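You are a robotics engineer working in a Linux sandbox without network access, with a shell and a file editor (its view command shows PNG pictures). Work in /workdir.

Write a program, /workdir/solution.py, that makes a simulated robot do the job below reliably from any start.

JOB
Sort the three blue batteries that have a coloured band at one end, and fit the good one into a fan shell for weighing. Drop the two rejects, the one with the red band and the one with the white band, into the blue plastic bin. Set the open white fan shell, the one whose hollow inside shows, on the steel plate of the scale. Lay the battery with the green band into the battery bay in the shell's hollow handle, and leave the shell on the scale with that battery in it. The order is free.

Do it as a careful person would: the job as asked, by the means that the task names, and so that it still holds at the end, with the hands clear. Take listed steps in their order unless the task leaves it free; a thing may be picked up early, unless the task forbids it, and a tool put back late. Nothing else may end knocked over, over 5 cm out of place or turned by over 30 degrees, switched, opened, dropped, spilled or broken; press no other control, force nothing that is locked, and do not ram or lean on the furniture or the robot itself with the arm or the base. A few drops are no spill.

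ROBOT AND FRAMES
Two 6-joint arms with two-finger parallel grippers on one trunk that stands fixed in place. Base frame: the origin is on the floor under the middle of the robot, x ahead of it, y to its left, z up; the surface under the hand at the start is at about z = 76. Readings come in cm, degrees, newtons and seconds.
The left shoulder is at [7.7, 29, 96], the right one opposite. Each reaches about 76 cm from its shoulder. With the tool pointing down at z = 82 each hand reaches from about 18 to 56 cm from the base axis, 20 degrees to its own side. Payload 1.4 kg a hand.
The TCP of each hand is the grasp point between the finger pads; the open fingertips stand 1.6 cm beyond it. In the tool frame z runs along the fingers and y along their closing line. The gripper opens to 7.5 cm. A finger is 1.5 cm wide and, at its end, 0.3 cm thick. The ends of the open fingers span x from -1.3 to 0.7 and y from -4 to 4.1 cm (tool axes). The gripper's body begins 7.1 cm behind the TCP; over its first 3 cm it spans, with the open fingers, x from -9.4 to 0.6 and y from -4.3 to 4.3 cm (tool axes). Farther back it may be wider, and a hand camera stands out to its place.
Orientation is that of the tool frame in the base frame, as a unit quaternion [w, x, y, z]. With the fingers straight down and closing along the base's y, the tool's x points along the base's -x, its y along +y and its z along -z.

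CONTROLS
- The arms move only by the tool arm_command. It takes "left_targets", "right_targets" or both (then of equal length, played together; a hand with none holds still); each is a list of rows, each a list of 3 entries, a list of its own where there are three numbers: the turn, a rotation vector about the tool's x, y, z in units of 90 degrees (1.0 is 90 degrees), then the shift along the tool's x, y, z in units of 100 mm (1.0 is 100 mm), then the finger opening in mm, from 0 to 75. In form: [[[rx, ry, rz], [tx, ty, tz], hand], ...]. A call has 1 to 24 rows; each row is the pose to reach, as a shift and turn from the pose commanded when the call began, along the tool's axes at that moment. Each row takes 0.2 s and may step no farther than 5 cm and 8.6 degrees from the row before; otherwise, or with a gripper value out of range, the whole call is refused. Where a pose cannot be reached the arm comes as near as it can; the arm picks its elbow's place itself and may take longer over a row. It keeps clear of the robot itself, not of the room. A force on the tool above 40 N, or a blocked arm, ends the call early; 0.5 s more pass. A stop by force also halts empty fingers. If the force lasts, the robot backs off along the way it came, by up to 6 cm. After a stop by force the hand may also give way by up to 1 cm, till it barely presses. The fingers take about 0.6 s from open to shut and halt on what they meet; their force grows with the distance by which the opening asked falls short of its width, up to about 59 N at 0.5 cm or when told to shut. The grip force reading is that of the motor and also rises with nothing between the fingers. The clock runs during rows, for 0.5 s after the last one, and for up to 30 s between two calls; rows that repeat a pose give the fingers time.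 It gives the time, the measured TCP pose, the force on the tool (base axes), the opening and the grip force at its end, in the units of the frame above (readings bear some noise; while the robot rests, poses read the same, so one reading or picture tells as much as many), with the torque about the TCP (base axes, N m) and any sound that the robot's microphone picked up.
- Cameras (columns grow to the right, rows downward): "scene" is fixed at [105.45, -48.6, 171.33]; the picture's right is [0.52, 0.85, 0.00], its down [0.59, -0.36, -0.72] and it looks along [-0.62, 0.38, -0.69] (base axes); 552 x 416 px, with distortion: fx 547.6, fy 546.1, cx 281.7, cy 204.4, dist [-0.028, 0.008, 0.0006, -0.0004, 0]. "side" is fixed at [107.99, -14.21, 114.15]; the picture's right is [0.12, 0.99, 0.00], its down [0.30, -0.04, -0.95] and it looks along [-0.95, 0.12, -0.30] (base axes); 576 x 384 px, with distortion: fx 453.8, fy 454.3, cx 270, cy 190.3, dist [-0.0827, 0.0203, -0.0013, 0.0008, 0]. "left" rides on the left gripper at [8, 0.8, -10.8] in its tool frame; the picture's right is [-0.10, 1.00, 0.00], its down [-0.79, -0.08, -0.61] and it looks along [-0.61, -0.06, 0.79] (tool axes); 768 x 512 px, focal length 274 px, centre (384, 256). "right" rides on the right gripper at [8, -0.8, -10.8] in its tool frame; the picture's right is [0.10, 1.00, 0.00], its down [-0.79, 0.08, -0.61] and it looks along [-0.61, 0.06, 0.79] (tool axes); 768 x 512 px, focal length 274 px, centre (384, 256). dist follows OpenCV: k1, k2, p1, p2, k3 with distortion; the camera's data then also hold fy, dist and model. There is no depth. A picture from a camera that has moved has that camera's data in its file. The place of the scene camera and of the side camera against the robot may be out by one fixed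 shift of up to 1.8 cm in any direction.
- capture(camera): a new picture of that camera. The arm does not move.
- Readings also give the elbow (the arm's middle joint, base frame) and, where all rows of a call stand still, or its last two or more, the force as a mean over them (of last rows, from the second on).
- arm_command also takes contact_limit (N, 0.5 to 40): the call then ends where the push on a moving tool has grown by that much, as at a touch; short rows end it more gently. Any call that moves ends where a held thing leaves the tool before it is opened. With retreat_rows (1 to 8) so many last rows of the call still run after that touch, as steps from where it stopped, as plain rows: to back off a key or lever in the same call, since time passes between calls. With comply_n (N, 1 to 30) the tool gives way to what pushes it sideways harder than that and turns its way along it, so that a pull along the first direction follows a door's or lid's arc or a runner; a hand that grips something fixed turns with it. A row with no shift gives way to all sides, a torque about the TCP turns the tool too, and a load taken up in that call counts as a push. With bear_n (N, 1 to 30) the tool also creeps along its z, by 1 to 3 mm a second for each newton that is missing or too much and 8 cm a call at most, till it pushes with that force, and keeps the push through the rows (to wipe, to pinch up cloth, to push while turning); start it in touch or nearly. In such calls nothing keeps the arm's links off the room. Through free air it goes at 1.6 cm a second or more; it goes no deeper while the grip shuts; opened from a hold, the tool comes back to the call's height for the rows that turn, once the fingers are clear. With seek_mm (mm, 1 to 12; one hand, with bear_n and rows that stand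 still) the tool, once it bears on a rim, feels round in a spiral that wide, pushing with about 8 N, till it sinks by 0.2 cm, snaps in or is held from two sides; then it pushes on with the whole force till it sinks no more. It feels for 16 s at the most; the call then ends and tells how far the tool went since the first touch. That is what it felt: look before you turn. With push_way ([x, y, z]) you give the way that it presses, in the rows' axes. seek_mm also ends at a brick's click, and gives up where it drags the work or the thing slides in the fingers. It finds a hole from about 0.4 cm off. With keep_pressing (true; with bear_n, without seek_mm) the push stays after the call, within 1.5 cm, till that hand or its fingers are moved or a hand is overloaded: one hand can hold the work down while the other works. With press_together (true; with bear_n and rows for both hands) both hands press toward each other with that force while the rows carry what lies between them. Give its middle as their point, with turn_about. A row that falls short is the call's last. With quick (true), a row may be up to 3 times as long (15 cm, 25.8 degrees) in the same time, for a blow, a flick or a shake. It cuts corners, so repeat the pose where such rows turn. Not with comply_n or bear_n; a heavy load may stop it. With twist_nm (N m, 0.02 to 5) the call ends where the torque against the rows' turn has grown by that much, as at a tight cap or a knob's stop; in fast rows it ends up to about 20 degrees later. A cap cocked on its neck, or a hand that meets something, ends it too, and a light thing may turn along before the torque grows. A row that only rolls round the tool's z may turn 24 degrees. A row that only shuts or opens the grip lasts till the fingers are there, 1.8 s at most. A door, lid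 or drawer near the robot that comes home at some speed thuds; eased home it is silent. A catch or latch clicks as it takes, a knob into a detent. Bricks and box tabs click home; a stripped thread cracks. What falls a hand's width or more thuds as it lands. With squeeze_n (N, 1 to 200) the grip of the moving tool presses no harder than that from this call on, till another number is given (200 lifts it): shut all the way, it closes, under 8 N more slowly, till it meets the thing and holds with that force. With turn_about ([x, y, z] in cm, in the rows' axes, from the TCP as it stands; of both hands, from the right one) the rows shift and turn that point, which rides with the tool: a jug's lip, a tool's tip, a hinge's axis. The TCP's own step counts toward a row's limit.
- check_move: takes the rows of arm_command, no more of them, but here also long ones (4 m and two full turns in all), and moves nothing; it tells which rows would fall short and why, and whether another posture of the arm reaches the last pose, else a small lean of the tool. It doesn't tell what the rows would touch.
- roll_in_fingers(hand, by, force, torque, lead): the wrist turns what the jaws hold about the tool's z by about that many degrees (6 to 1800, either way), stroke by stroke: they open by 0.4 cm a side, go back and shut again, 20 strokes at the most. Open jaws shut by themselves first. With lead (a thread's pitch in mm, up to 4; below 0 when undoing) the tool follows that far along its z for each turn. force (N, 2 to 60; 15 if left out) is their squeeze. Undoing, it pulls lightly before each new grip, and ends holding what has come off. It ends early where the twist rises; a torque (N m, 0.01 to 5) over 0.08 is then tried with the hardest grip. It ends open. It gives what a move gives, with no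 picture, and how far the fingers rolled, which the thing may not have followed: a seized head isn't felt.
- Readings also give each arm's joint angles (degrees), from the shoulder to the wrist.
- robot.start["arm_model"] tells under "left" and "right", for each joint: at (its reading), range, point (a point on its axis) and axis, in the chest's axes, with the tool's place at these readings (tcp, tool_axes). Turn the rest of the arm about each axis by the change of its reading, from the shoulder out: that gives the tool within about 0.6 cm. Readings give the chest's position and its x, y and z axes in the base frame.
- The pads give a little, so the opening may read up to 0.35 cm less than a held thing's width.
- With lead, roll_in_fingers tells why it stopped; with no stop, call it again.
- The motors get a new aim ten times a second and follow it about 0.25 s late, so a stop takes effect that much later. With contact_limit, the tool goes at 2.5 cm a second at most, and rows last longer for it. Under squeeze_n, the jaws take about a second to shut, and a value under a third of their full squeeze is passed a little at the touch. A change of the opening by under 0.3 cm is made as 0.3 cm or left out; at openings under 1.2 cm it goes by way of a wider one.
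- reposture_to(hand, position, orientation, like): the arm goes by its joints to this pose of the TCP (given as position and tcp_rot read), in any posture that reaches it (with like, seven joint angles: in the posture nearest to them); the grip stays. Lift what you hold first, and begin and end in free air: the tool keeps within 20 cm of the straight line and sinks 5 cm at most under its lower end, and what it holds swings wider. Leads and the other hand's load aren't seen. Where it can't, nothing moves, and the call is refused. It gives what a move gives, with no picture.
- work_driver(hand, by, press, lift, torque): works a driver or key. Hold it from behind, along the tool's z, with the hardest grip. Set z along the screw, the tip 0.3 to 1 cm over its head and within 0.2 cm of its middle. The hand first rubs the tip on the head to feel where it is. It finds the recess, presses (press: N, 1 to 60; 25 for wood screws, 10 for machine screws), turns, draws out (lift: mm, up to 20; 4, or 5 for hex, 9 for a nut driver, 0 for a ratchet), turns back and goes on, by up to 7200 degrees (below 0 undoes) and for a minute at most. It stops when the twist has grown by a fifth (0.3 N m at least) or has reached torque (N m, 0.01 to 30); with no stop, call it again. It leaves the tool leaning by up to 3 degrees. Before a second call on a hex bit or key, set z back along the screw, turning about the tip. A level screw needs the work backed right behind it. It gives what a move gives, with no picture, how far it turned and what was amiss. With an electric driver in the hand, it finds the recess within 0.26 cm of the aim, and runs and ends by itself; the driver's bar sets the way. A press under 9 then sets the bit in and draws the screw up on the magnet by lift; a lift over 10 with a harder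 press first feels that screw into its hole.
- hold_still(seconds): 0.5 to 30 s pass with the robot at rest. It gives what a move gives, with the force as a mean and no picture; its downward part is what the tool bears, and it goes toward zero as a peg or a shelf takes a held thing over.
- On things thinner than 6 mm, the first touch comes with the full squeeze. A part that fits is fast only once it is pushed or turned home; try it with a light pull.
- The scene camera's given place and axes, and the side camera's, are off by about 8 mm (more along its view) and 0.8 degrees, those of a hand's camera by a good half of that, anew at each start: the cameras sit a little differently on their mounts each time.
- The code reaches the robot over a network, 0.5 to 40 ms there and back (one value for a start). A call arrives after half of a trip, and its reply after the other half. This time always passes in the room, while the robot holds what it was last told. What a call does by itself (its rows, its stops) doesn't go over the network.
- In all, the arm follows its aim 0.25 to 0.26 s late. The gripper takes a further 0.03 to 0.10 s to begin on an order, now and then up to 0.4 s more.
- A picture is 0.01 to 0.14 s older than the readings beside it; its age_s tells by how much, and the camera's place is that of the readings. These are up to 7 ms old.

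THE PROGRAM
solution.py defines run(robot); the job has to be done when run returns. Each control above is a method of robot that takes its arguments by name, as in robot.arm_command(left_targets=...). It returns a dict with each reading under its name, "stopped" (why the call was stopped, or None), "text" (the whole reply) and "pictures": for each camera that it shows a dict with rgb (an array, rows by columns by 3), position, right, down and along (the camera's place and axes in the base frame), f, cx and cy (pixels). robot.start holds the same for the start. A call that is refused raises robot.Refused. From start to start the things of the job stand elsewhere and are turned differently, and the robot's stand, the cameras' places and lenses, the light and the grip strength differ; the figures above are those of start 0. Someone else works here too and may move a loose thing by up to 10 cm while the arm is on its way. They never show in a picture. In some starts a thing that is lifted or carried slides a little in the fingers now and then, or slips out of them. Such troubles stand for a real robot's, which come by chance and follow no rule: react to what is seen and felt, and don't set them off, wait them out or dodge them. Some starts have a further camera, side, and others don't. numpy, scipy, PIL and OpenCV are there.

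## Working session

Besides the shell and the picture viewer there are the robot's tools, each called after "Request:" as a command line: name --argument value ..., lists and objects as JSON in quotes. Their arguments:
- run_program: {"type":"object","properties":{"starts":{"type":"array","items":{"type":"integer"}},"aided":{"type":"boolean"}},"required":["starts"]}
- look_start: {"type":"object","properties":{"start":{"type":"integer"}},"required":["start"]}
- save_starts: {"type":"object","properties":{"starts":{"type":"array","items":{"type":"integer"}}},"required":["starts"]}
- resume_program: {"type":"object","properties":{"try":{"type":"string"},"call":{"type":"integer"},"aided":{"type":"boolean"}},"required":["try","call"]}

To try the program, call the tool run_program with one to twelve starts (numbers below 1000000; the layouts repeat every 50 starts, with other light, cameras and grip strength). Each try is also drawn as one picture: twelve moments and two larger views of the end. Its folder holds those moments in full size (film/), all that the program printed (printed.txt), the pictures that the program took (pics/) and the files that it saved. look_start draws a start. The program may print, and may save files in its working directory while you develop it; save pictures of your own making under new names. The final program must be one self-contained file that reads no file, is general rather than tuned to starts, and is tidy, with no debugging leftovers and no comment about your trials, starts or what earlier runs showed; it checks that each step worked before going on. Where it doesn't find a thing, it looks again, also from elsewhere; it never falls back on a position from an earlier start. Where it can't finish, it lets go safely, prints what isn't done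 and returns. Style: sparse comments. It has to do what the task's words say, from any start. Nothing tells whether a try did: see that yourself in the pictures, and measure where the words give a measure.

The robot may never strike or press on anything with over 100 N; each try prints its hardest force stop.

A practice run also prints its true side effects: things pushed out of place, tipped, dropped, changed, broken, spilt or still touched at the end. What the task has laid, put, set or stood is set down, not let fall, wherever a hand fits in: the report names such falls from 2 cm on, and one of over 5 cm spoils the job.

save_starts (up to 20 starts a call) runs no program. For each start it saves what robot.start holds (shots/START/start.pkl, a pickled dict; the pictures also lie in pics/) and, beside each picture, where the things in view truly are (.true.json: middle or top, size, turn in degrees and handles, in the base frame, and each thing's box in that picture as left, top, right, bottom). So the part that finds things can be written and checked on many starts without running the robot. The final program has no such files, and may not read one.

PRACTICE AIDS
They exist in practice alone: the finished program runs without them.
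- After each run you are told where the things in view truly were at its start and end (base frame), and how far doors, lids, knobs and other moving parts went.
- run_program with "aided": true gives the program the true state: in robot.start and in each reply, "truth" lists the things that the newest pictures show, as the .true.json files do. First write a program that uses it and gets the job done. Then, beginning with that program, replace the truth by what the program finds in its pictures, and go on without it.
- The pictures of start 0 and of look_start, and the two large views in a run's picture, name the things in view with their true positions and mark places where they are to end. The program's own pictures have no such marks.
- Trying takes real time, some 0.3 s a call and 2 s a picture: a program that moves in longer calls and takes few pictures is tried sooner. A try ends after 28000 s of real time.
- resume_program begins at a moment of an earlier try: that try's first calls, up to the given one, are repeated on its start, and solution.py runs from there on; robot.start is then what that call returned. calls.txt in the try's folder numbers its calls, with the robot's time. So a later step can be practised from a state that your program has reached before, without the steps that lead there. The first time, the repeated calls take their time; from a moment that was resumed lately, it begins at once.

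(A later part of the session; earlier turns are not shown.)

Request:
run_program --starts '[220,221,223,227,228,231,234,238,341,348]'

```text
start 220: the program ran to its end; ended at 260 s after 118 calls; force stops 0; side effects: none; picture: runs/037_start220/film.png
truly, at the start (base frame, cm): red-ringed battery middle [33.8, 19.4, 76.9], turned 72.0 degrees; parts bin middle [46.7, 30.5, 79.3], turned -179.0 degrees; white-ringed battery middle [28.5, 3.7, 76.9], turned -146.0 degrees; fan shell middle [50.1, 7.9, 77.3], turned -12.0 degrees; bench scale pan top [37.8, -22.0, 77.8], turned -90.0 degrees; green-ringed battery middle [49.2, -6.4, 76.9], turned -10.0 degrees; battery bay top [49.6, 8.6, 76.2], turned -12.0 degrees; white-ringed battery plug middle [21.5, -5.2, 76.2], turned 54.0 degrees; battery lead middle [18.6, -4.5, 75.9]; battery lead middle [37.0, 31.4, 76.2]; bench scale middle [36.0, -22.0, 76.9], turned -90.0 degrees; bench scale tare button middle [27.4, -27.5, 77.9], slid to -0.0 (shut 0.0, open 0.2); fan wheel middle [57.1, 7.0, 77.2], turned to 0.0 degrees (shut 0.0, open 360.0); battery lead middle [60.6, -7.2, 76.2]
truly, at the end (base frame, cm): red-ringed battery middle [46.5, 29.5, 77.3], turned 87.0 degrees; parts bin middle [45.5, 31.0, 79.3], turned -173.0 degrees; white-ringed battery middle [42.9, 32.5, 77.5], turned -58.0 degrees; fan shell middle [36.9, -22.0, 79.1], turned 94.0 degrees; bench scale pan top [37.8, -22.0, 77.8], turned -90.0 degrees; green-ringed battery middle [36.4, -23.0, 78.9], turned -82.0 degrees; battery bay top [36.4, -22.8, 78.0], turned 94.0 degrees; battery lead middle [39.3, -34.4, 79.2]; battery lead middle [44.2, 38.0, 81.3]; coiled-lead battery middle [36.1, -49.0, 77.3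], turned 0.0 degrees; bench scale tare button middle [27.4, -27.5, 77.9], slid to -0.0 (shut 0.0, open 0.2); coiled-lead battery middle [34.6, -51.1, 77.3], turned 180.0 degrees; coiled-lead battery middle [33.7, -53.1, 77.3], turned 0.0 degrees; small carton middle [33.5, -55.5, 79.8], turned -88.0 degrees; coiled-lead battery middle [35.8, -55.2, 77.3], turned 180.0 degrees; coiled-lead battery middle [34.9, -57.2, 77.3], turned 0.0 degrees
truly, parts that move: bench scale tare button slides from 0 (shut) to 2 (open) mm: -0 at the start, -0 to -0 on the way, -0 at the end; fan wheel turns from 0 (shut) to 360 (open) degrees: 0 at the start, -0.1 to 1.3 on the way, 1.3 at the end

start 221: the program ran to its end; ended at 211 s after 126 calls; force stops 0; side effects: white-ringed battery was let fall 3 cm into its place; picture: runs/037_start221/film.png
truly, at the start (base frame, cm): red-ringed battery middle [39.5, 24.9, 76.9], turned 59.0 degrees; parts bin middle [55.3, 28.4, 79.3], turned -85.0 degrees; white-ringed battery middle [33.8, 13.8, 76.9], turned 58.0 degrees; fan shell middle [54.5, 12.0, 77.3], turned 26.0 degrees; bench scale pan top [42.8, -17.0, 77.8], turned -90.0 degrees; green-ringed battery middle [40.5, 4.9, 76.9], turned 79.0 degrees; battery bay top [53.6, 12.2, 76.2], turned 26.0 degrees; bench scale tare button middle [32.4, -22.5, 77.9], slid to -0.0 (shut 0.0, open 0.2); bench scale middle [41.0, -17.0, 76.9], turned -90.0 degrees; coiled-lead battery middle [41.1, -44.0, 77.3], turned 0.0 degrees; coiled-lead battery middle [39.7, -46.0, 77.3], turned 180.0 degrees; coiled-lead battery middle [38.8, -48.1, 77.3], turned 0.0 degrees; small carton middle [38.5, -50.5, 79.8], turned -88.0 degrees; coiled-lead battery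 middle [40.8, -50.2, 77.3], turned 180.0 degrees; coiled-lead battery middle [40.0, -52.2, 77.3], turned 0.0 degrees; battery middle [58.5, -42.0, 76.9], turned -96.0 degrees
truly, at the end (base frame, cm): red-ringed battery middle [55.3, 25.8, 77.3], turned 15.0 degrees; parts bin middle [55.3, 28.4, 79.3], turned -85.0 degrees; white-ringed battery middle [52.2, 29.9, 77.3], turned -22.0 degrees; fan shell middle [43.2, -17.6, 79.1], turned -71.0 degrees; bench scale pan top [42.8, -17.0, 77.8], turned -90.0 degrees; green-ringed battery middle [43.2, -16.7, 79.0], turned 110.0 degrees; battery bay top [43.5, -16.8, 78.0], turned -71.0 degrees; coiled-lead battery middle [39.7, -46.0, 77.3], turned 180.0 degrees; coiled-lead battery middle [41.1, -44.0, 77.3], turned 0.0 degrees; coiled-lead battery middle [38.8, -48.1, 77.3], turned 0.0 degrees; small carton middle [38.5, -50.5, 79.8], turned -88.0 degrees; coiled-lead battery middle [40.8, -50.2, 77.3], turned 180.0 degrees; bench scale tare button middle [32.4, -22.5, 77.9], slid to -0.0 (shut 0.0, open 0.2); coiled-lead battery middle [40.0, -52.2, 77.3], turned 0.0 degrees; coiled-lead battery middle [38.5, -54.2, 77.3], turned 180.0 degrees; fan wheel middle [45.9, -24.0, 79.0], turned to -0.4 degrees (shut 0.0, open 360.0)
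truly, parts that move: bench scale tare button slides from 0 (shut) to 2 (open) mm: -0 at the start, -0 to -0 on the way, -0 at the end; fan wheel turns from 0 (shut) to 360 (open) degrees: 0 at the start, -0.4 to 0 on the way, -0.4 at the end

start 223: the program ran to its end; ended at 220 s after 132 calls; force stops 0; side effects: none; picture: runs/037_start223/film.png
truly, at the start (base frame, cm): red-ringed battery middle [45.0, -0.2, 76.9], turned -158.0 degrees; parts bin middle [45.6, 28.2, 79.3], turned 2.0 degrees; white-ringed battery middle [35.6, -13.0, 76.9], turned -51.0 degrees; fan shell middle [55.4, -4.9, 77.3], turned 79.0 degrees; bench scale pan top [42.8, -27.0, 77.8], turned -90.0 degrees; green-ringed battery middle [30.1, -4.2, 76.9], turned -115.0 degrees; battery bay top [54.7, -5.4, 76.2], turned 79.0 degrees; battery lead middle [26.5, -15.1, 76.2]; battery lead middle [33.8, -5.3, 77.1]; bench scale tare button middle [32.4, -32.5, 77.9], slid to -0.0 (shut 0.0, open 0.2); bench scale middle [41.0, -27.0, 76.9], turned -90.0 degrees; battery lead middle [46.7, -18.0, 76.4]; fan wheel middle [56.2, 2.1, 77.2], turned to -0.0 degrees (shut 0.0, open 360.0)
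truly, at the end (base frame, cm): red-ringed battery middle [48.2, 26.5, 77.3], turned -120.0 degrees; parts bin middle [45.6, 28.2, 79.3], turned 3.0 degrees; white-ringed battery middle [46.3, 29.4, 77.3], turned 84.0 degrees; fan shell middle [43.1, -27.3, 79.1], turned -80.0 degrees; bench scale pan top [42.8, -27.0, 77.8], turned -90.0 degrees; green-ringed battery middle [43.3, -26.4, 78.9], turned 101.0 degrees; battery bay top [43.5, -26.5, 78.0], turned -80.0 degrees; bench scale tare button middle [32.4, -32.5, 77.9], slid to -0.0 (shut 0.0, open 0.2); fan wheel middle [44.8, -34.1, 79.0], turned to 2.1 degrees (shut 0.0, open 360.0); battery lead middle [43.6, 32.5, 78.3]; bench scale middle [41.0, -27.0, 76.9], turned -90.0 degrees; coiled-lead battery middle [41.1, -54.0, 77.3], turned 0.0 degrees; coiled-lead battery middle [39.6, -56.1, 77.3], turned 180.0 degrees; battery lead middle [39.7, 18.6, 80.4]; coiled-lead battery middle [38.7, -58.1, 77.3], turned 0.0 degrees; small carton middle [38.5, -60.5, 79.8], turned -88.0 degrees
truly, parts that move: bench scale tare button slides from 0 (shut) to 2 (open) mm: -0 at the start, -0 to -0 on the way, -0 at the end; fan wheel turns from 0 (shut) to 360 (open) degrees: -0 at the start, -0 to 2.2 on the way, 2.1 at the end
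setback: the fan shell is not where it was

start 227: the program ran to its end; ended at 235 s after 136 calls; force stops 0; side effects: none; picture: runs/037_start227/film.png
truly, at the start (base frame, cm): red-ringed battery middle [23.9, 11.4, 76.9], turned 67.0 degrees; parts bin middle [43.8, 24.5, 79.3], turned -110.0 degrees; white-ringed battery middle [27.2, 2.4, 76.9], turned 116.0 degrees; fan shell middle [46.7, -6.0, 77.3], turned 79.0 degrees; bench scale pan top [37.8, -27.0, 77.8], turned -90.0 degrees; green-ringed battery middle [27.2, -12.2, 76.9], turned 141.0 degrees; battery bay top [46.0, -6.5, 76.2], turned 79.0 degrees; white-ringed battery plug middle [19.2, 10.5, 76.1], turned -42.0 degrees; green-ringed battery plug middle [19.3, -12.2, 76.1], turned -94.0 degrees; battery lead middle [19.2, 11.5, 74.6]; red-ringed battery plug middle [24.8, 20.4, 76.2], turned -90.0 degrees; bench scale middle [36.0, -27.0, 76.9], turned -90.0 degrees; battery lead middle [28.1, 23.0, 76.2]; bench scale tare button middle [27.4, -32.5, 77.9], slid to -0.0 (shut 0.0, open 0.2); battery lead middle [17.6, -6.1, 75.4]; fan wheel middle [47.4, 1.0, 77.2], turned to 0.0 degrees (shut 0.0, open 360.0)
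truly, at the end (base frame, cm): red-ringed battery middle [44.0, 24.3, 77.3], turned -59.0 degrees; parts bin middle [43.7, 24.2, 79.3], turned -111.0 degrees; white-ringed battery middle [41.1, 25.3, 77.3], turned 112.0 degrees; fan shell middle [38.2, -27.2, 79.1], turned -81.0 degrees; bench scale pan top [37.8, -27.0, 77.8], turned -90.0 degrees; green-ringed battery middle [38.3, -26.3, 78.9], turned 100.0 degrees; battery bay top [38.6, -26.4, 78.0], turned -81.0 degrees; battery lead middle [36.9, 34.3, 83.1]; bench scale tare button middle [27.4, -32.5, 77.9], slid to -0.0 (shut 0.0, open 0.2); fan wheel middle [39.8, -33.9, 79.0], turned to -0.2 degrees (shut 0.0, open 360.0); bench scale middle [36.0, -27.0, 76.9], turned -90.0 degrees; coiled-lead battery middle [36.1, -54.0, 77.3], turned 0.0 degrees; coiled-lead battery middle [34.6, -56.1, 77.3], turned 180.0 degrees; coiled-lead battery middle [33.7, -58.1, 77.3], turned 0.0 degrees; small carton middle [33.5, -60.5, 79.8], turned -88.0 degrees; coiled-lead battery middle [35.8, -60.2, 77.3], turned 180.0 degrees
truly, parts that move: bench scale tare button slides from 0 (shut) to 2 (open) mm: -0 at the start, -0 to -0 on the way, -0 at the end; fan wheel turns from 0 (shut) to 360 (open) degrees: 0 at the start, -0.2 to 0 on the way, -0.2 at the end
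setback: the fan shell is not where it was
setback: the green-banded battery does not lie in the bay

start 228: the program ran to its end; ended at 246 s after 144 calls; force stops 0; side effects: none; picture: runs/037_start228/film.png
truly, at the start (base frame, cm): red-ringed battery middle [33.0, 23.3, 76.9], turned 40.0 degrees; parts bin middle [47.5, 26.1, 79.3], turned -173.0 degrees; white-ringed battery middle [29.7, -8.6, 76.9], turned 84.0 degrees; fan shell middle [53.2, -14.3, 77.3], turned 89.0 degrees; bench scale pan top [37.8, -22.0, 77.8], turned -90.0 degrees; green-ringed battery middle [37.1, -5.6, 76.9], turned -116.0 degrees; battery bay top [52.7, -15.0, 76.2], turned 89.0 degrees; bench scale tare button middle [27.4, -27.5, 77.9], slid to -0.0 (shut 0.0, open 0.2); battery lead middle [33.2, -16.4, 76.2]; bench scale middle [36.0, -22.0, 76.9], turned -90.0 degrees; battery lead middle [29.8, 4.3, 76.2]; fan wheel middle [52.8, -7.3, 77.2], turned to 0.0 degrees (shut 0.0, open 360.0); battery lead middle [36.7, 33.7, 77.1]; coiled-lead battery middle [34.6, -51.1, 77.3], turned 180.0 degrees; coiled-lead battery middle [33.7, -53.1, 77.3], turned 0.0 degrees; small carton middle [33.5, -55.5, 79.8], turned -88.0 degrees
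truly, at the end (base frame, cm): red-ringed battery middle [45.8, 26.4, 77.3], turned -81.0 degrees; parts bin middle [47.7, 26.0, 79.3], turned -175.0 degrees; white-ringed battery middle [49.5, 28.5, 77.3], turned 139.0 degrees; fan shell middle [38.1, -22.2, 79.1], turned -80.0 degrees; bench scale pan top [37.8, -22.0, 77.8], turned -90.0 degrees; green-ringed battery middle [38.2, -21.2, 78.9], turned 99.0 degrees; battery bay top [38.5, -21.4, 78.0], turned -80.0 degrees; battery lead middle [41.4, 32.8, 82.8]; bench scale tare button middle [27.4, -27.5, 77.9], slid to -0.0 (shut 0.0, open 0.2); coiled-lead battery middle [36.1, -49.0, 77.3], turned 0.0 degrees; coiled-lead battery middle [34.6, -51.1, 77.3], turned 180.0 degrees; fan wheel middle [39.8, -29.0, 79.0], turned to 0.1 degrees (shut 0.0, open 360.0); coiled-lead battery middle [33.7, -53.1, 77.3], turned 0.0 degrees; small carton middle [33.5, -55.5, 79.8], turned -88.0 degrees; coiled-lead battery middle [35.8, -55.2, 77.3], turned 180.0 degrees; coiled-lead battery middle [34.9, -57.2, 77.3], turned 0.0 degrees
truly, parts that move: bench scale tare button slides from 0 (shut) to 2 (open) mm: -0 at the start, -0 to -0 on the way, -0 at the end; fan wheel turns from 0 (shut) to 360 (open) degrees: 0 at the start, 0 to 0.1 on the way, 0.1 at the end
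setback: the fan shell has moved

start 231: the program ran to its end; ended at 195 s after 144 calls; force stops 0; side effects: none; picture: runs/037_start231/film.png
truly, at the start (base frame, cm): red-ringed battery middle [43.7, 3.1, 76.9], turned 100.0 degrees; parts bin middle [46.1, 24.4, 79.3], turned 26.0 degrees; white-ringed battery middle [36.4, -1.4, 76.9], turned 121.0 degrees; fan shell middle [55.9, -0.6, 77.3], turned 71.0 degrees; bench scale pan top [42.8, -27.0, 77.8], turned -90.0 degrees; green-ringed battery middle [44.4, -7.2, 76.9], turned -60.0 degrees; battery bay top [55.2, -1.1, 76.2], turned 71.0 degrees; battery lead middle [28.7, 8.9, 76.2]; battery lead middle [36.6, 11.4, 77.1]; bench scale tare button middle [32.4, -32.5, 77.9], slid to -0.0 (shut 0.0, open 0.2); bench scale middle [41.0, -27.0, 76.9], turned -90.0 degrees; battery lead middle [51.3, -16.4, 76.2]; fan wheel middle [57.7, 6.1, 77.2], turned to 0.0 degrees (shut 0.0, open 360.0)
truly, at the end (base frame, cm): red-ringed battery middle [47.9, 25.8, 77.3], turned 83.0 degrees; parts bin middle [46.1, 24.4, 79.3], turned 26.0 degrees; white-ringed battery middle [43.5, 23.2, 77.3], turned -80.0 degrees; fan shell middle [43.2, -27.1, 79.1], turned -80.0 degrees; bench scale pan top [42.8, -27.0, 77.8], turned -90.0 degrees; green-ringed battery middle [43.5, -25.8, 78.9], turned 105.0 degrees; battery bay top [43.6, -26.3, 78.0], turned -80.0 degrees; bench scale tare button middle [32.4, -32.5, 77.9], slid to -0.0 (shut 0.0, open 0.2); battery lead middle [48.9, 32.6, 83.7]; fan wheel middle [45.0, -33.9, 79.0], turned to 0.0 degrees (shut 0.0, open 360.0); bench scale middle [41.0, -27.0, 76.9], turned -90.0 degrees; coiled-lead battery middle [41.1, -54.0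, 77.3], turned 0.0 degrees; coiled-lead battery middle [39.7, -56.0, 77.3], turned 180.0 degrees; coiled-lead battery middle [38.8, -58.1, 77.3], turned 0.0 degrees; small carton middle [38.5, -60.5, 79.8], turned -88.0 degrees; coiled-lead battery middle [40.8, -60.2, 77.3], turned 180.0 degrees
truly, parts that move: bench scale tare button slides from 0 (shut) to 2 (open) mm: -0 at the start, -0 to -0 on the way, -0 at the end; fan wheel turns from 0 (shut) to 360 (open) degrees: 0 at the start, -0.1 to 0.1 on the way, 0 at the end

start 234: the program ran to its end; ended at 285 s after 201 calls; force stops 0; side effects: none; picture: runs/037_start234/film.png
truly, at the start (base frame, cm): red-ringed battery middle [41.5, 14.6, 76.9], turned -114.0 degrees; parts bin middle [42.8, 30.9, 79.3], turned 39.0 degrees; white-ringed battery middle [34.7, -2.8, 76.9], turned 116.0 degrees; fan shell middle [50.1, -1.8, 77.3], turned -63.0 degrees; bench scale pan top [37.8, -27.0, 77.8], turned -90.0 degrees; green-ringed battery middle [41.7, -15.2, 76.9], turned -1.0 degrees; battery bay top [50.3, -1.0, 76.2], turned -63.0 degrees; battery lead middle [28.0, 8.2, 76.2]; battery lead middle [42.5, 3.4, 76.6]; bench scale middle [36.0, -27.0, 76.9], turned -90.0 degrees; bench scale tare button middle [27.4, -32.5, 77.9], slid to -0.0 (shut 0.0, open 0.2); fan wheel middle [53.7, -7.8, 77.2], turned to -0.0 degrees (shut 0.0, open 360.0); battery lead middle [53.1, -14.1, 76.2]
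truly, at the end (base frame, cm): red-ringed battery middle [43.4, 29.9, 77.3], turned -78.0 degrees; parts bin middle [42.9, 30.9, 79.3], turned 39.0 degrees; white-ringed battery middle [40.9, 30.1, 77.3], turned -79.0 degrees; fan shell middle [37.5, -27.2, 79.1], turned -57.0 degrees; bench scale pan top [37.8, -27.0, 77.8], turned -90.0 degrees; green-ringed battery middle [37.4, -26.4, 78.9], turned 124.0 degrees; battery bay top [37.6, -26.3, 78.0], turned -57.0 degrees; bench scale tare button middle [27.4, -32.5, 77.9], slid to -0.0 (shut 0.0, open 0.2); fan wheel middle [41.7, -32.8, 79.0], turned to -0.2 degrees (shut 0.0, open 360.0); bench scale middle [36.0, -27.0, 76.9], turned -90.0 degrees; battery lead middle [45.0, 24.1, 83.8]; coiled-lead battery middle [36.1, -54.0, 77.3], turned 0.0 degrees; coiled-lead battery middle [34.7, -56.0, 77.3], turned 180.0 degrees; battery lead middle [43.5, 21.5, 82.8]; coiled-lead battery middle [33.8, -58.1, 77.3], turned 0.0 degrees; small carton middle [33.5, -60.5, 79.8], turned -88.0 degrees
truly, parts that move: bench scale tare button slides from 0 (shut) to 2 (open) mm: -0 at the start, -0 to -0 on the way, -0 at the end; fan wheel turns from 0 (shut) to 360 (open) degrees: -0 at the start, -0.2 to 5.3 on the way, -0.2 at the end
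setback: the right arm stopped: stopped in row 7 (right hand): the held thing left the tool; the commanded pose is now the measured one
setback: the right arm stopped: stopped in row 5 (right hand): the held thing left the tool; the commanded pose is now the measured one

start 238: the program ran to its end; ended at 284 s after 146 calls; force stops 0; side effects: none; picture: runs/037_start238/film.png
truly, at the start (base frame, cm): red-ringed battery middle [30.7, 12.1, 76.9], turned -65.0 degrees; parts bin middle [45.4, 23.9, 79.4], turned 133.0 degrees; white-ringed battery middle [25.5, 3.0, 76.9], turned 98.0 degrees; fan shell middle [45.3, 2.0, 77.3], turned -105.0 degrees; bench scale pan top [37.8, -27.0, 77.8], turned -90.0 degrees; green-ringed battery middle [27.9, -10.4, 76.9], turned -178.0 degrees; battery bay top [46.0, 2.5, 76.2], turned -105.0 degrees; white-ringed battery plug middle [20.6, 13.2, 76.2], turned -63.0 degrees; battery lead middle [22.6, 15.5, 76.2]; battery lead middle [16.7, -11.9, 75.2]; battery lead middle [36.6, 1.2, 76.2]; fan wheel middle [44.1, -4.9, 77.2], turned to 0.0 degrees (shut 0.0, open 360.0); bench scale middle [36.0, -27.0, 76.9], turned -90.0 degrees; bench scale tare button middle [27.4, -32.5, 77.9], slid to -0.0 (shut 0.0, open 0.2)
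truly, at the end (base frame, cm): red-ringed battery middle [45.7, 22.1, 77.4], turned -108.0 degrees; parts bin middle [45.4, 23.9, 79.4], turned 133.0 degrees; white-ringed battery middle [44.5, 25.1, 77.4], turned 64.0 degrees; fan shell middle [38.2, -27.2, 79.1], turned 99.0 degrees; bench scale pan top [37.8, -27.0, 77.8], turned -90.0 degrees; green-ringed battery middle [38.0, -28.0, 78.9], turned -81.0 degrees; battery bay top [37.8, -28.0, 78.0], turned 99.0 degrees; bench scale tare button middle [27.4, -32.5, 77.9], slid to -0.0 (shut 0.0, open 0.2); battery lead middle [40.3, -38.7, 79.0]; battery lead middle [46.7, 33.0, 83.2]; bench scale middle [36.0, -27.0, 76.9], turned -90.0 degrees; coiled-lead battery middle [36.1, -54.0, 77.3], turned 0.0 degrees; coiled-lead battery middle [34.7, -56.0, 77.3], turned 180.0 degrees; fan wheel middle [36.6, -20.5, 79.0], turned to -0.6 degrees (shut 0.0, open 360.0); coiled-lead battery middle [33.8, -58.1, 77.3], turned 0.0 degrees; small carton middle [33.5, -60.5, 79.8], turned -88.0 degrees
truly, parts that move: fan wheel turns from 0 (shut) to 360 (open) degrees: 0 at the start, -0.8 to 0 on the way, -0.6 at the end; bench scale tare button slides from 0 (shut) to 2 (open) mm: -0 at the start, -0 to -0 on the way, -0 at the end
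setback: the right arm stopped: stopped in row 3 (right hand): the held thing left the tool; the commanded pose is now the measured one
setback: the right arm stopped: stopped in row 3 (right hand): the held thing left the tool; the commanded pose is now the measured one

start 341: the program ran to its end; ended at 233 s after 162 calls; force stops 0; side effects: none; picture: runs/037_start341/film.png
truly, at the start (base frame, cm): red-ringed battery middle [26.0, 25.9, 76.9], turned -23.0 degrees; parts bin middle [43.8, 29.0, 79.3], turned -106.0 degrees; white-ringed battery middle [24.3, 19.0, 76.9], turned -145.0 degrees; fan shell middle [44.9, 6.9, 77.4], turned -119.0 degrees; bench scale pan top [32.8, -17.0, 77.8], turned -90.0 degrees; green-ringed battery middle [33.0, 6.9, 76.9], turned -54.0 degrees; battery bay top [45.7, 7.2, 76.2], turned -119.0 degrees; battery middle [48.5, -42.0, 76.9], turned -96.0 degrees; bench scale middle [31.0, -17.0, 76.9], turned -90.0 degrees; bench scale tare button middle [22.4, -22.5, 77.9], slid to -0.0 (shut 0.0, open 0.2); coiled-lead battery middle [29.7, -46.0, 77.3], turned 180.0 degrees; coiled-lead battery middle [28.8, -48.1, 77.3], turned 0.0 degrees; coiled-lead battery middle [30.8, -50.2, 77.3], turned 180.0 degrees; small carton middle [28.5, -50.5, 79.8], turned -88.0 degrees; coiled-lead battery middle [30.0, -52.2, 77.3], turned 0.0 degrees; battery lead middle [37.7, 21.8, 76.2]
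truly, at the end (base frame, cm): red-ringed battery middle [44.3, 28.4, 77.3], turned -36.0 degrees; parts bin middle [44.0, 29.3, 79.3], turned -105.0 degrees; white-ringed battery middle [43.4, 32.2, 77.3], turned 145.0 degrees; fan shell middle [32.7, -17.0, 79.1], turned -79.0 degrees; bench scale pan top [32.8, -17.0, 77.8], turned -90.0 degrees; green-ringed battery middle [32.7, -15.8, 79.0], turned 101.0 degrees; battery bay top [33.1, -16.2, 78.0], turned -79.0 degrees; battery lead middle [37.4, 37.7, 84.3]; coiled-lead battery middle [31.1, -44.0, 77.3], turned 0.0 degrees; coiled-lead battery middle [29.7, -46.0, 77.3], turned 180.0 degrees; coiled-lead battery middle [28.8, -48.1, 77.3], turned 0.0 degrees; small carton middle [28.5, -50.5, 79.8], turned -88.0 degrees; coiled-lead battery middle [30.8, -50.2, 77.3], turned 180.0 degrees; coiled-lead battery middle [30.0, -52.2, 77.3], turned 0.0 degrees; coiled-lead battery middle [28.5, -54.2, 77.3], turned 180.0 degrees; fan wheel middle [34.5, -23.7, 79.0], turned to 0.0 degrees (shut 0.0, open 360.0)
truly, parts that move: bench scale tare button slides from 0 (shut) to 2 (open) mm: -0 at the start, -0 to -0 on the way, -0 at the end; fan wheel turns from 0 (shut) to 360 (open) degrees: 0 at the start, 0 to 0.3 on the way, 0 at the end
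setback: the left arm stopped: stopped in row 2 (left hand): the arm was blocked (hand on something outside); the commanded pose is now the measured one
setback: the left arm stopped: stopped in row 2 (left hand): the arm was blocked (hand on something outside); the commanded pose is now the measured one

start 348: the program ran to its end; ended at 173 s after 111 calls; force stops 0; side effects: none; picture: runs/037_start348/film.png
truly, at the start (base frame, cm): red-ringed battery middle [32.9, 16.1, 76.9], turned 16.0 degrees; parts bin middle [38.4, 28.0, 79.3], turned -5.0 degrees; white-ringed battery middle [29.1, -1.7, 76.9], turned 23.0 degrees; fan shell middle [49.5, 1.3, 77.3], turned -59.0 degrees; bench scale pan top [37.8, -22.0, 77.8], turned -90.0 degrees; green-ringed battery middle [39.4, 7.3, 76.9], turned 99.0 degrees; battery bay top [49.6, 2.2, 76.2], turned -59.0 degrees; battery lead middle [37.7, 11.5, 78.4]; battery lead middle [35.3, 7.4, 76.8]; battery lead middle [41.4, 10.0, 76.7]; bench scale middle [36.0, -22.0, 76.9], turned -90.0 degrees; bench scale tare button middle [27.4, -27.5, 77.9], slid to -0.0 (shut 0.0, open 0.2); fan wheel middle [53.5, -4.4, 77.2], turned to -0.0 degrees (shut 0.0, open 360.0)
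truly, at the end (base frame, cm): red-ringed battery middle [38.6, 27.8, 77.3], turned 78.0 degrees; parts bin middle [38.4, 28.0, 79.3], turned -5.0 degrees; white-ringed battery middle [35.1, 26.2, 77.3], turned 70.0 degrees; fan shell middle [38.2, -22.1, 79.1], turned -80.0 degrees; bench scale pan top [37.8, -22.0, 77.8], turned -90.0 degrees; green-ringed battery middle [38.4, -21.3, 78.9], turned 100.0 degrees; battery bay top [38.7, -21.3, 78.0], turned -80.0 degrees; bench scale tare button middle [27.4, -27.5, 77.9], slid to -0.0 (shut 0.0, open 0.2); coiled-lead battery middle [36.1, -49.0, 77.3], turned 0.0 degrees; fan wheel middle [40.0, -28.9, 79.0], turned to -0.1 degrees (shut 0.0, open 360.0); coiled-lead battery middle [34.7, -51.0, 77.3], turned 180.0 degrees; coiled-lead battery middle [33.8, -53.1, 77.3], turned 0.0 degrees; battery lead middle [38.7, 25.2, 79.6]; small carton middle [33.5, -55.5, 79.8], turned -88.0 degrees; coiled-lead battery middle [35.8, -55.2, 77.3], turned 180.0 degrees; battery lead middle [45.9, 29.1, 79.6]
truly, parts that move: bench scale tare button slides from 0 (shut) to 2 (open) mm: -0 at the start, -0 to -0 on the way, -0 at the end; fan wheel turns from 0 (shut) to 360 (open) degrees: -0 at the start, -0.1 to -0 on the way, -0.1 at the end
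```

```bash
cd /workdir && md5sum solution.py && for s in 221 227 234 238 341; do echo "== $s"; cat runs/037_start$s/printed.txt; ls runs/037_start$s runs/037_start$s/film | tr '\n' ' '; echo; done
```

```text
86843b9bbd8dbb0000d641a55b8d694f  solution.py
== 221
runs/037_start221: calls.txt film film.png pics printed.txt solution.py  runs/037_start221/film: 00_0s.png 01_40s.png 02_54s.png 03_65s.png 04_102s.png 05_114s.png 06_128s.png 07_148s.png 08_165s.png 09_184s.png 10_211s.png 11_211s.png 
== 227
setback: the fan shell is not where it was
setback: the green-banded battery does not lie in the bay
runs/037_start227: calls.txt film film.png pics printed.txt solution.py  runs/037_start227/film: 00_0s.png 01_29s.png 02_49s.png 03_84s.png 04_111s.png 05_124s.png 06_146s.png 07_154s.png 08_175s.png 09_196s.png 10_229s.png 11_235s.png 
== 234
setback: the right arm stopped: stopped in row 7 (right hand): the held thing left the tool; the commanded pose is now the measured one
setback: the right arm stopped: stopped in row 5 (right hand): the held thing left the tool; the commanded pose is now the measured one
runs/037_start234: calls.txt film film.png pics printed.txt solution.py  runs/037_start234/film: 00_0s.png 01_46s.png 02_87s.png 03_123s.png 04_151s.png 05_189s.png 06_237s.png 07_242s.png 08_246s.png 09_252s.png 10_256s.png 11_285s.png 
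== 238
setback: the right arm stopped: stopped in row 3 (right hand): the held thing left the tool; the commanded pose is now the measured one
setback: the right arm stopped: stopped in row 3 (right hand): the held thing left the tool; the commanded pose is now the measured one
runs/037_start238: calls.txt film film.png pics printed.txt solution.py  runs/037_start238/film: 00_0s.png 01_51s.png 02_67s.png 03_100s.png 04_128s.png 05_143s.png 06_171s.png 07_190s.png 08_211s.png 09_238s.png 10_284s.png 11_284s.png 
== 341
setback: the left arm stopped: stopped in row 2 (left hand): the arm was blocked (hand on something outside); the commanded pose is now the measured one
setback: the left arm stopped: stopped in row 2 (left hand): the arm was blocked (hand on something outside); the commanded pose is now the measured one
runs/037_start341: calls.txt film film.png pics printed.txt solution.py  runs/037_start341/film: 00_0s.png 01_22s.png 02_41s.png 03_66s.png 04_83s.png 05_107s.png 06_132s.png 07_161s.png 08_192s.png 09_207s.png 10_220s.png 11_233s.png 
```

View /workdir/runs/037_start221/film.png

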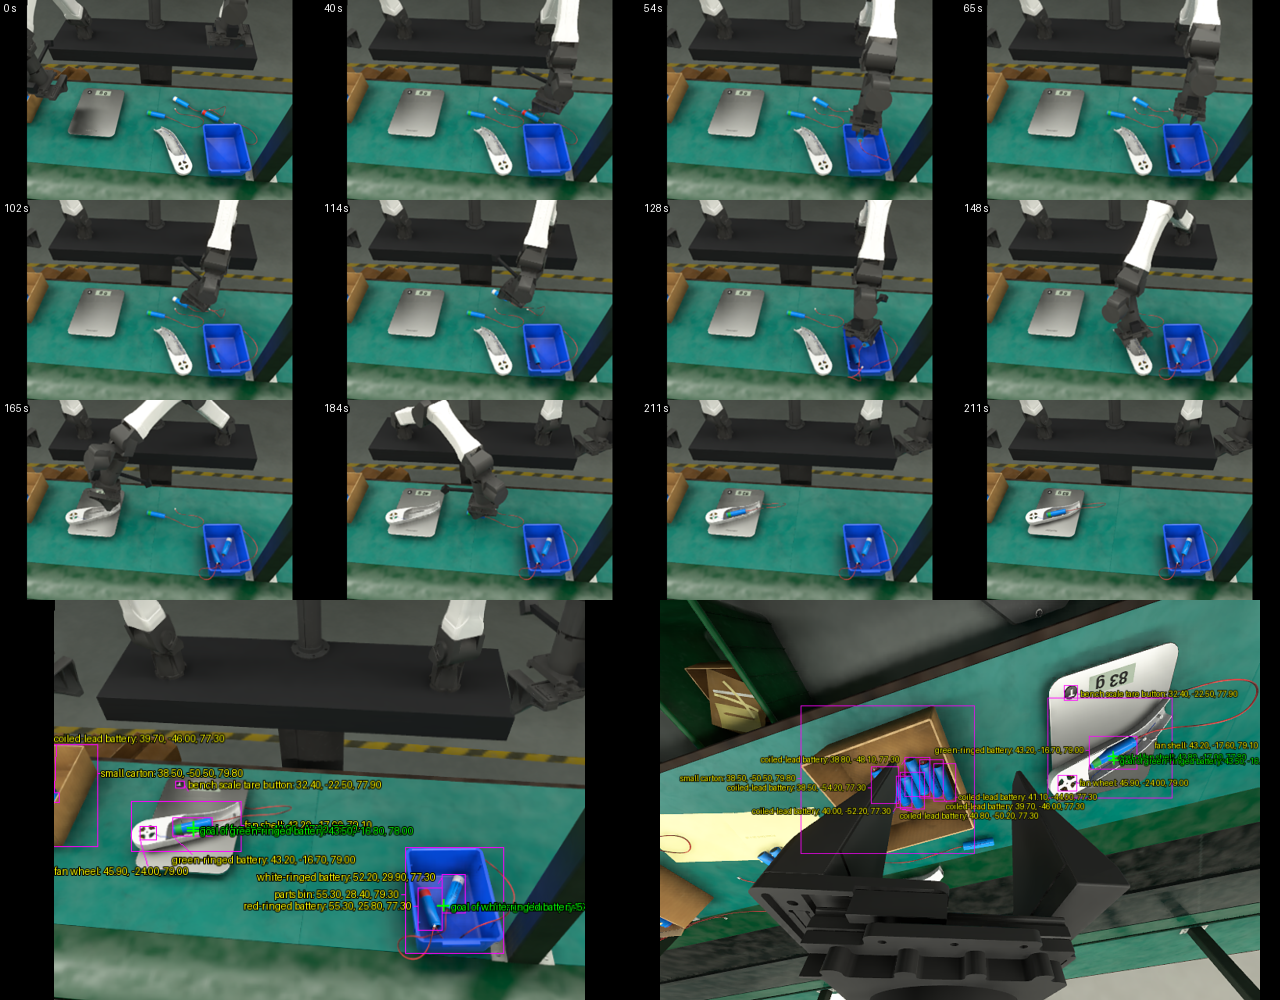

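View /workdir/runs/037_start234/film.png

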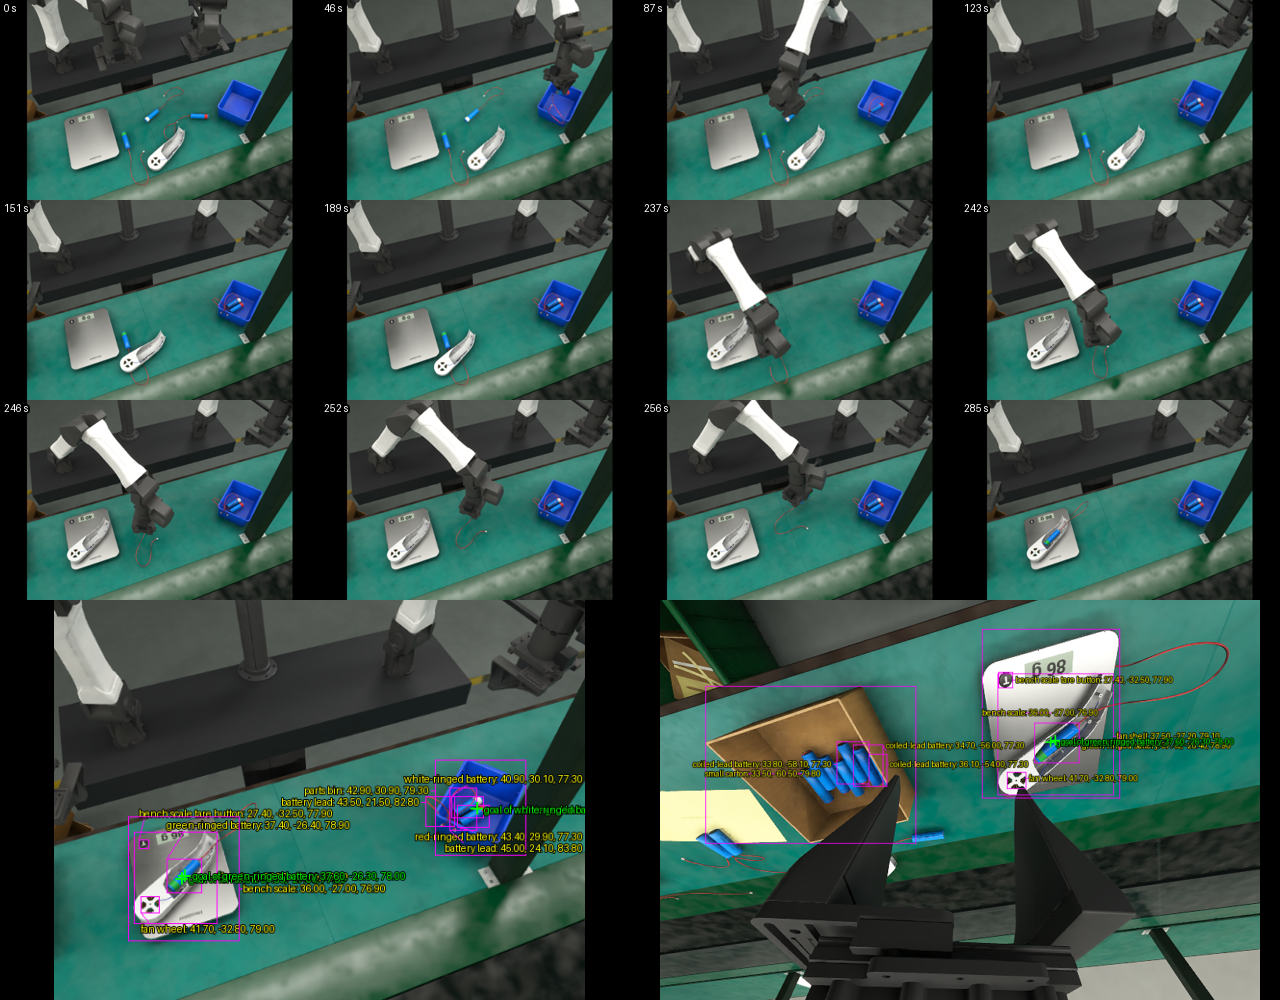

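View /workdir/runs/037_start227/film.png

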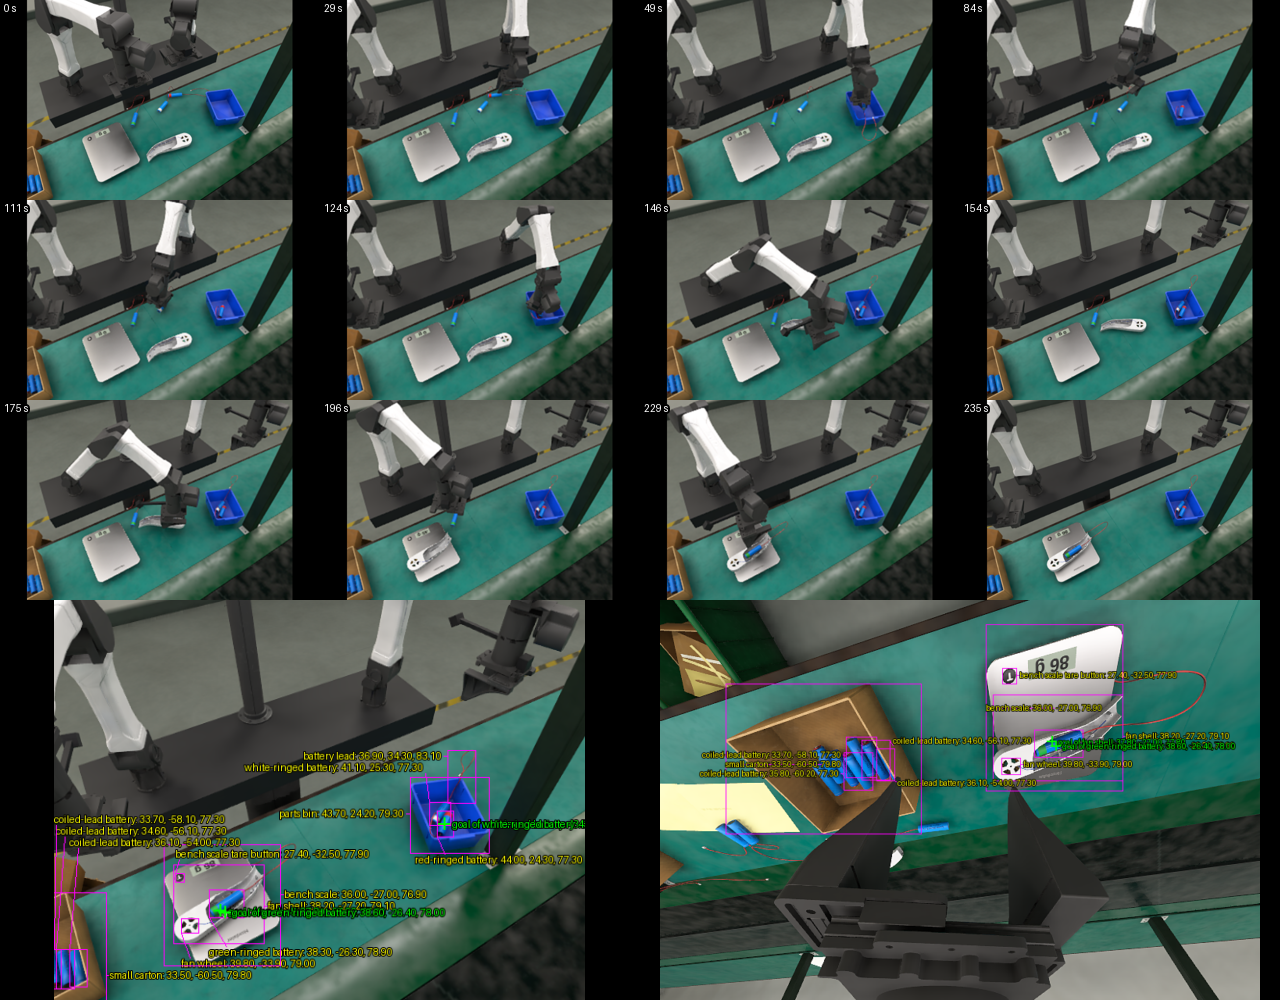

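View /workdir/runs/037_start238/film.png

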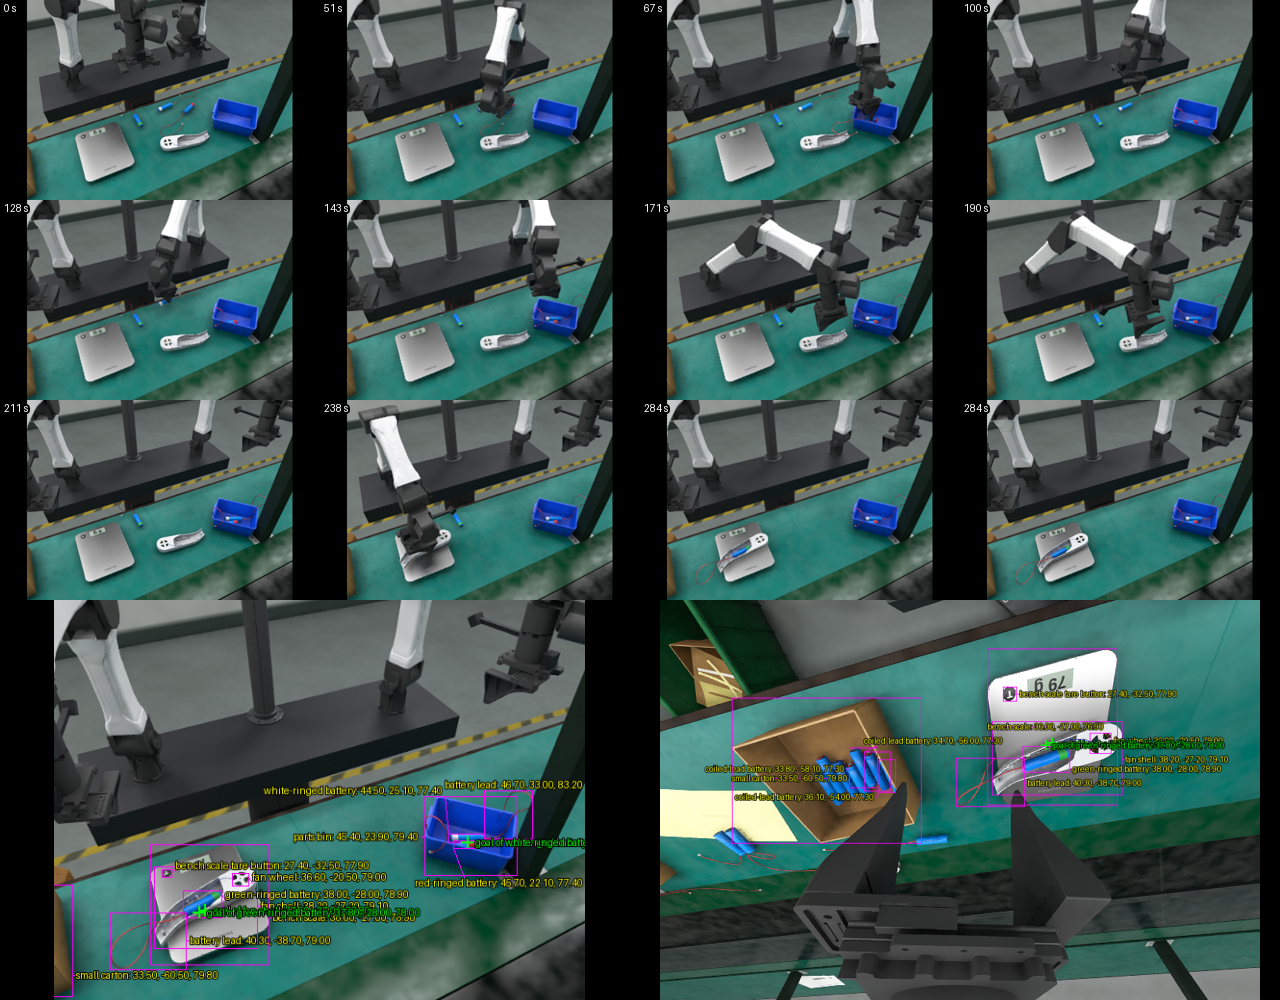

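View /workdir/runs/037_start341/film.png

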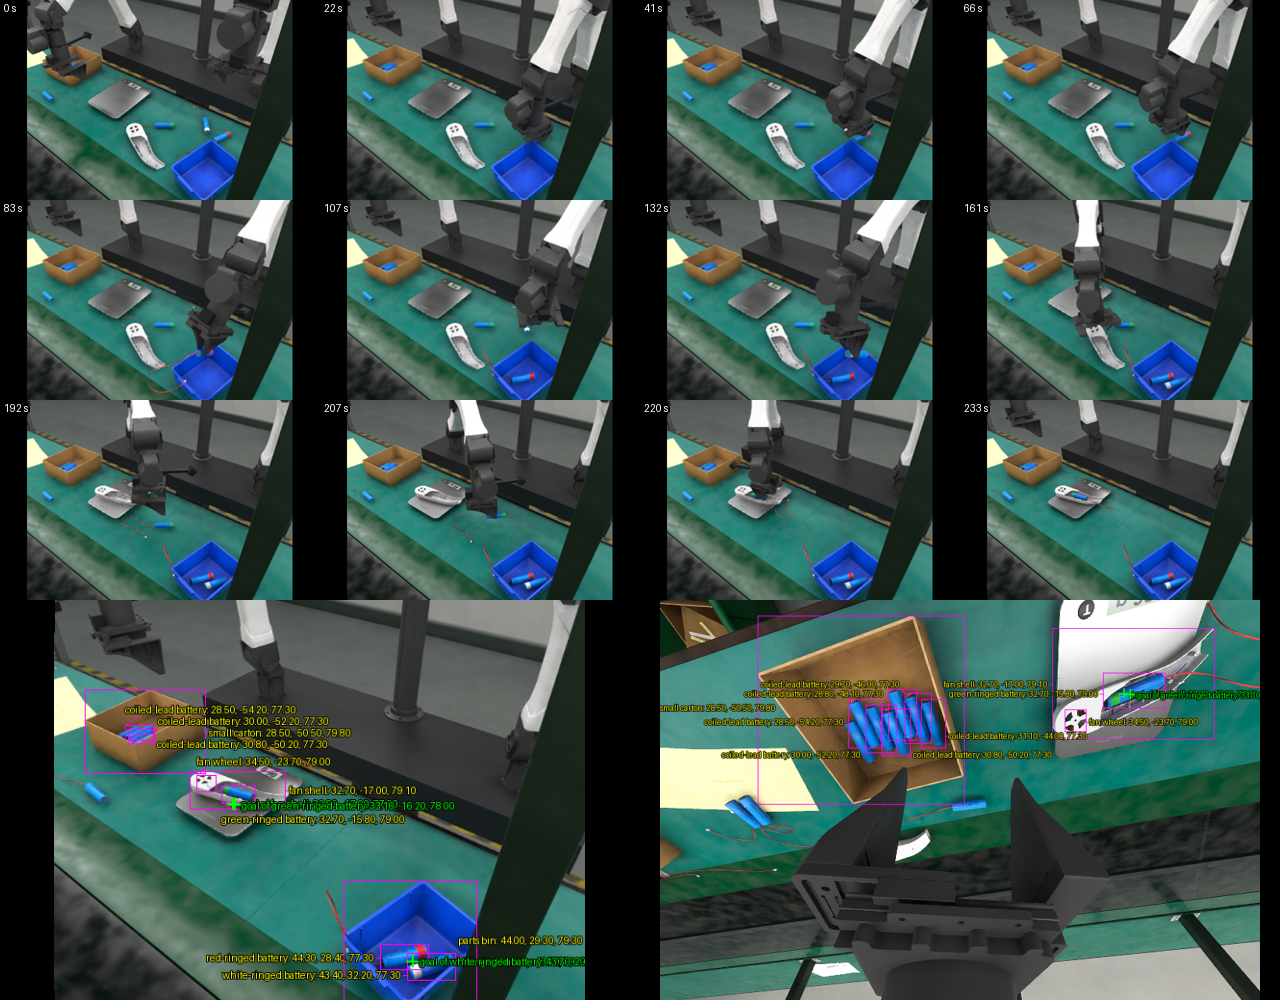

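```bash
cd /workdir && cat > dev/ends037.py <<'E'
import glob
from PIL import Image, ImageDraw
starts=[220,221,223,227,228,231,234,238,341,348]
ims=[]
for s in starts:
    f=sorted(glob.glob(f'runs/037_start{s}/film/*.png'))[-1]
    im=Image.open(f).convert('RGB').resize((552,416))
    ImageDraw.Draw(im).text((5,5),str(s),fill=(255,255,0))
    ims.append(im)
W=Image.new('RGB',(552*4,416*3))
for i,im in enumerate(ims): W.paste(im,(552*(i%4),416*(i//4)))
W.save('dev/ends037.png')
E
python3 dev/ends037.py; for s in 234 238 341; do echo "== $s"; grep -n -i -E "stop|left the tool|blocked|thud" runs/037_start$s/calls.txt | cut -c1-220; done; head -5 runs/037_start238/calls.txt | cut -c1-200
```

```text
== 234
== 238
== 341
1 28.1 s arm_command
2 31.0 s arm_command
3 31.0 s capture
4 51.1 s arm_command
5 51.1 s capture
```

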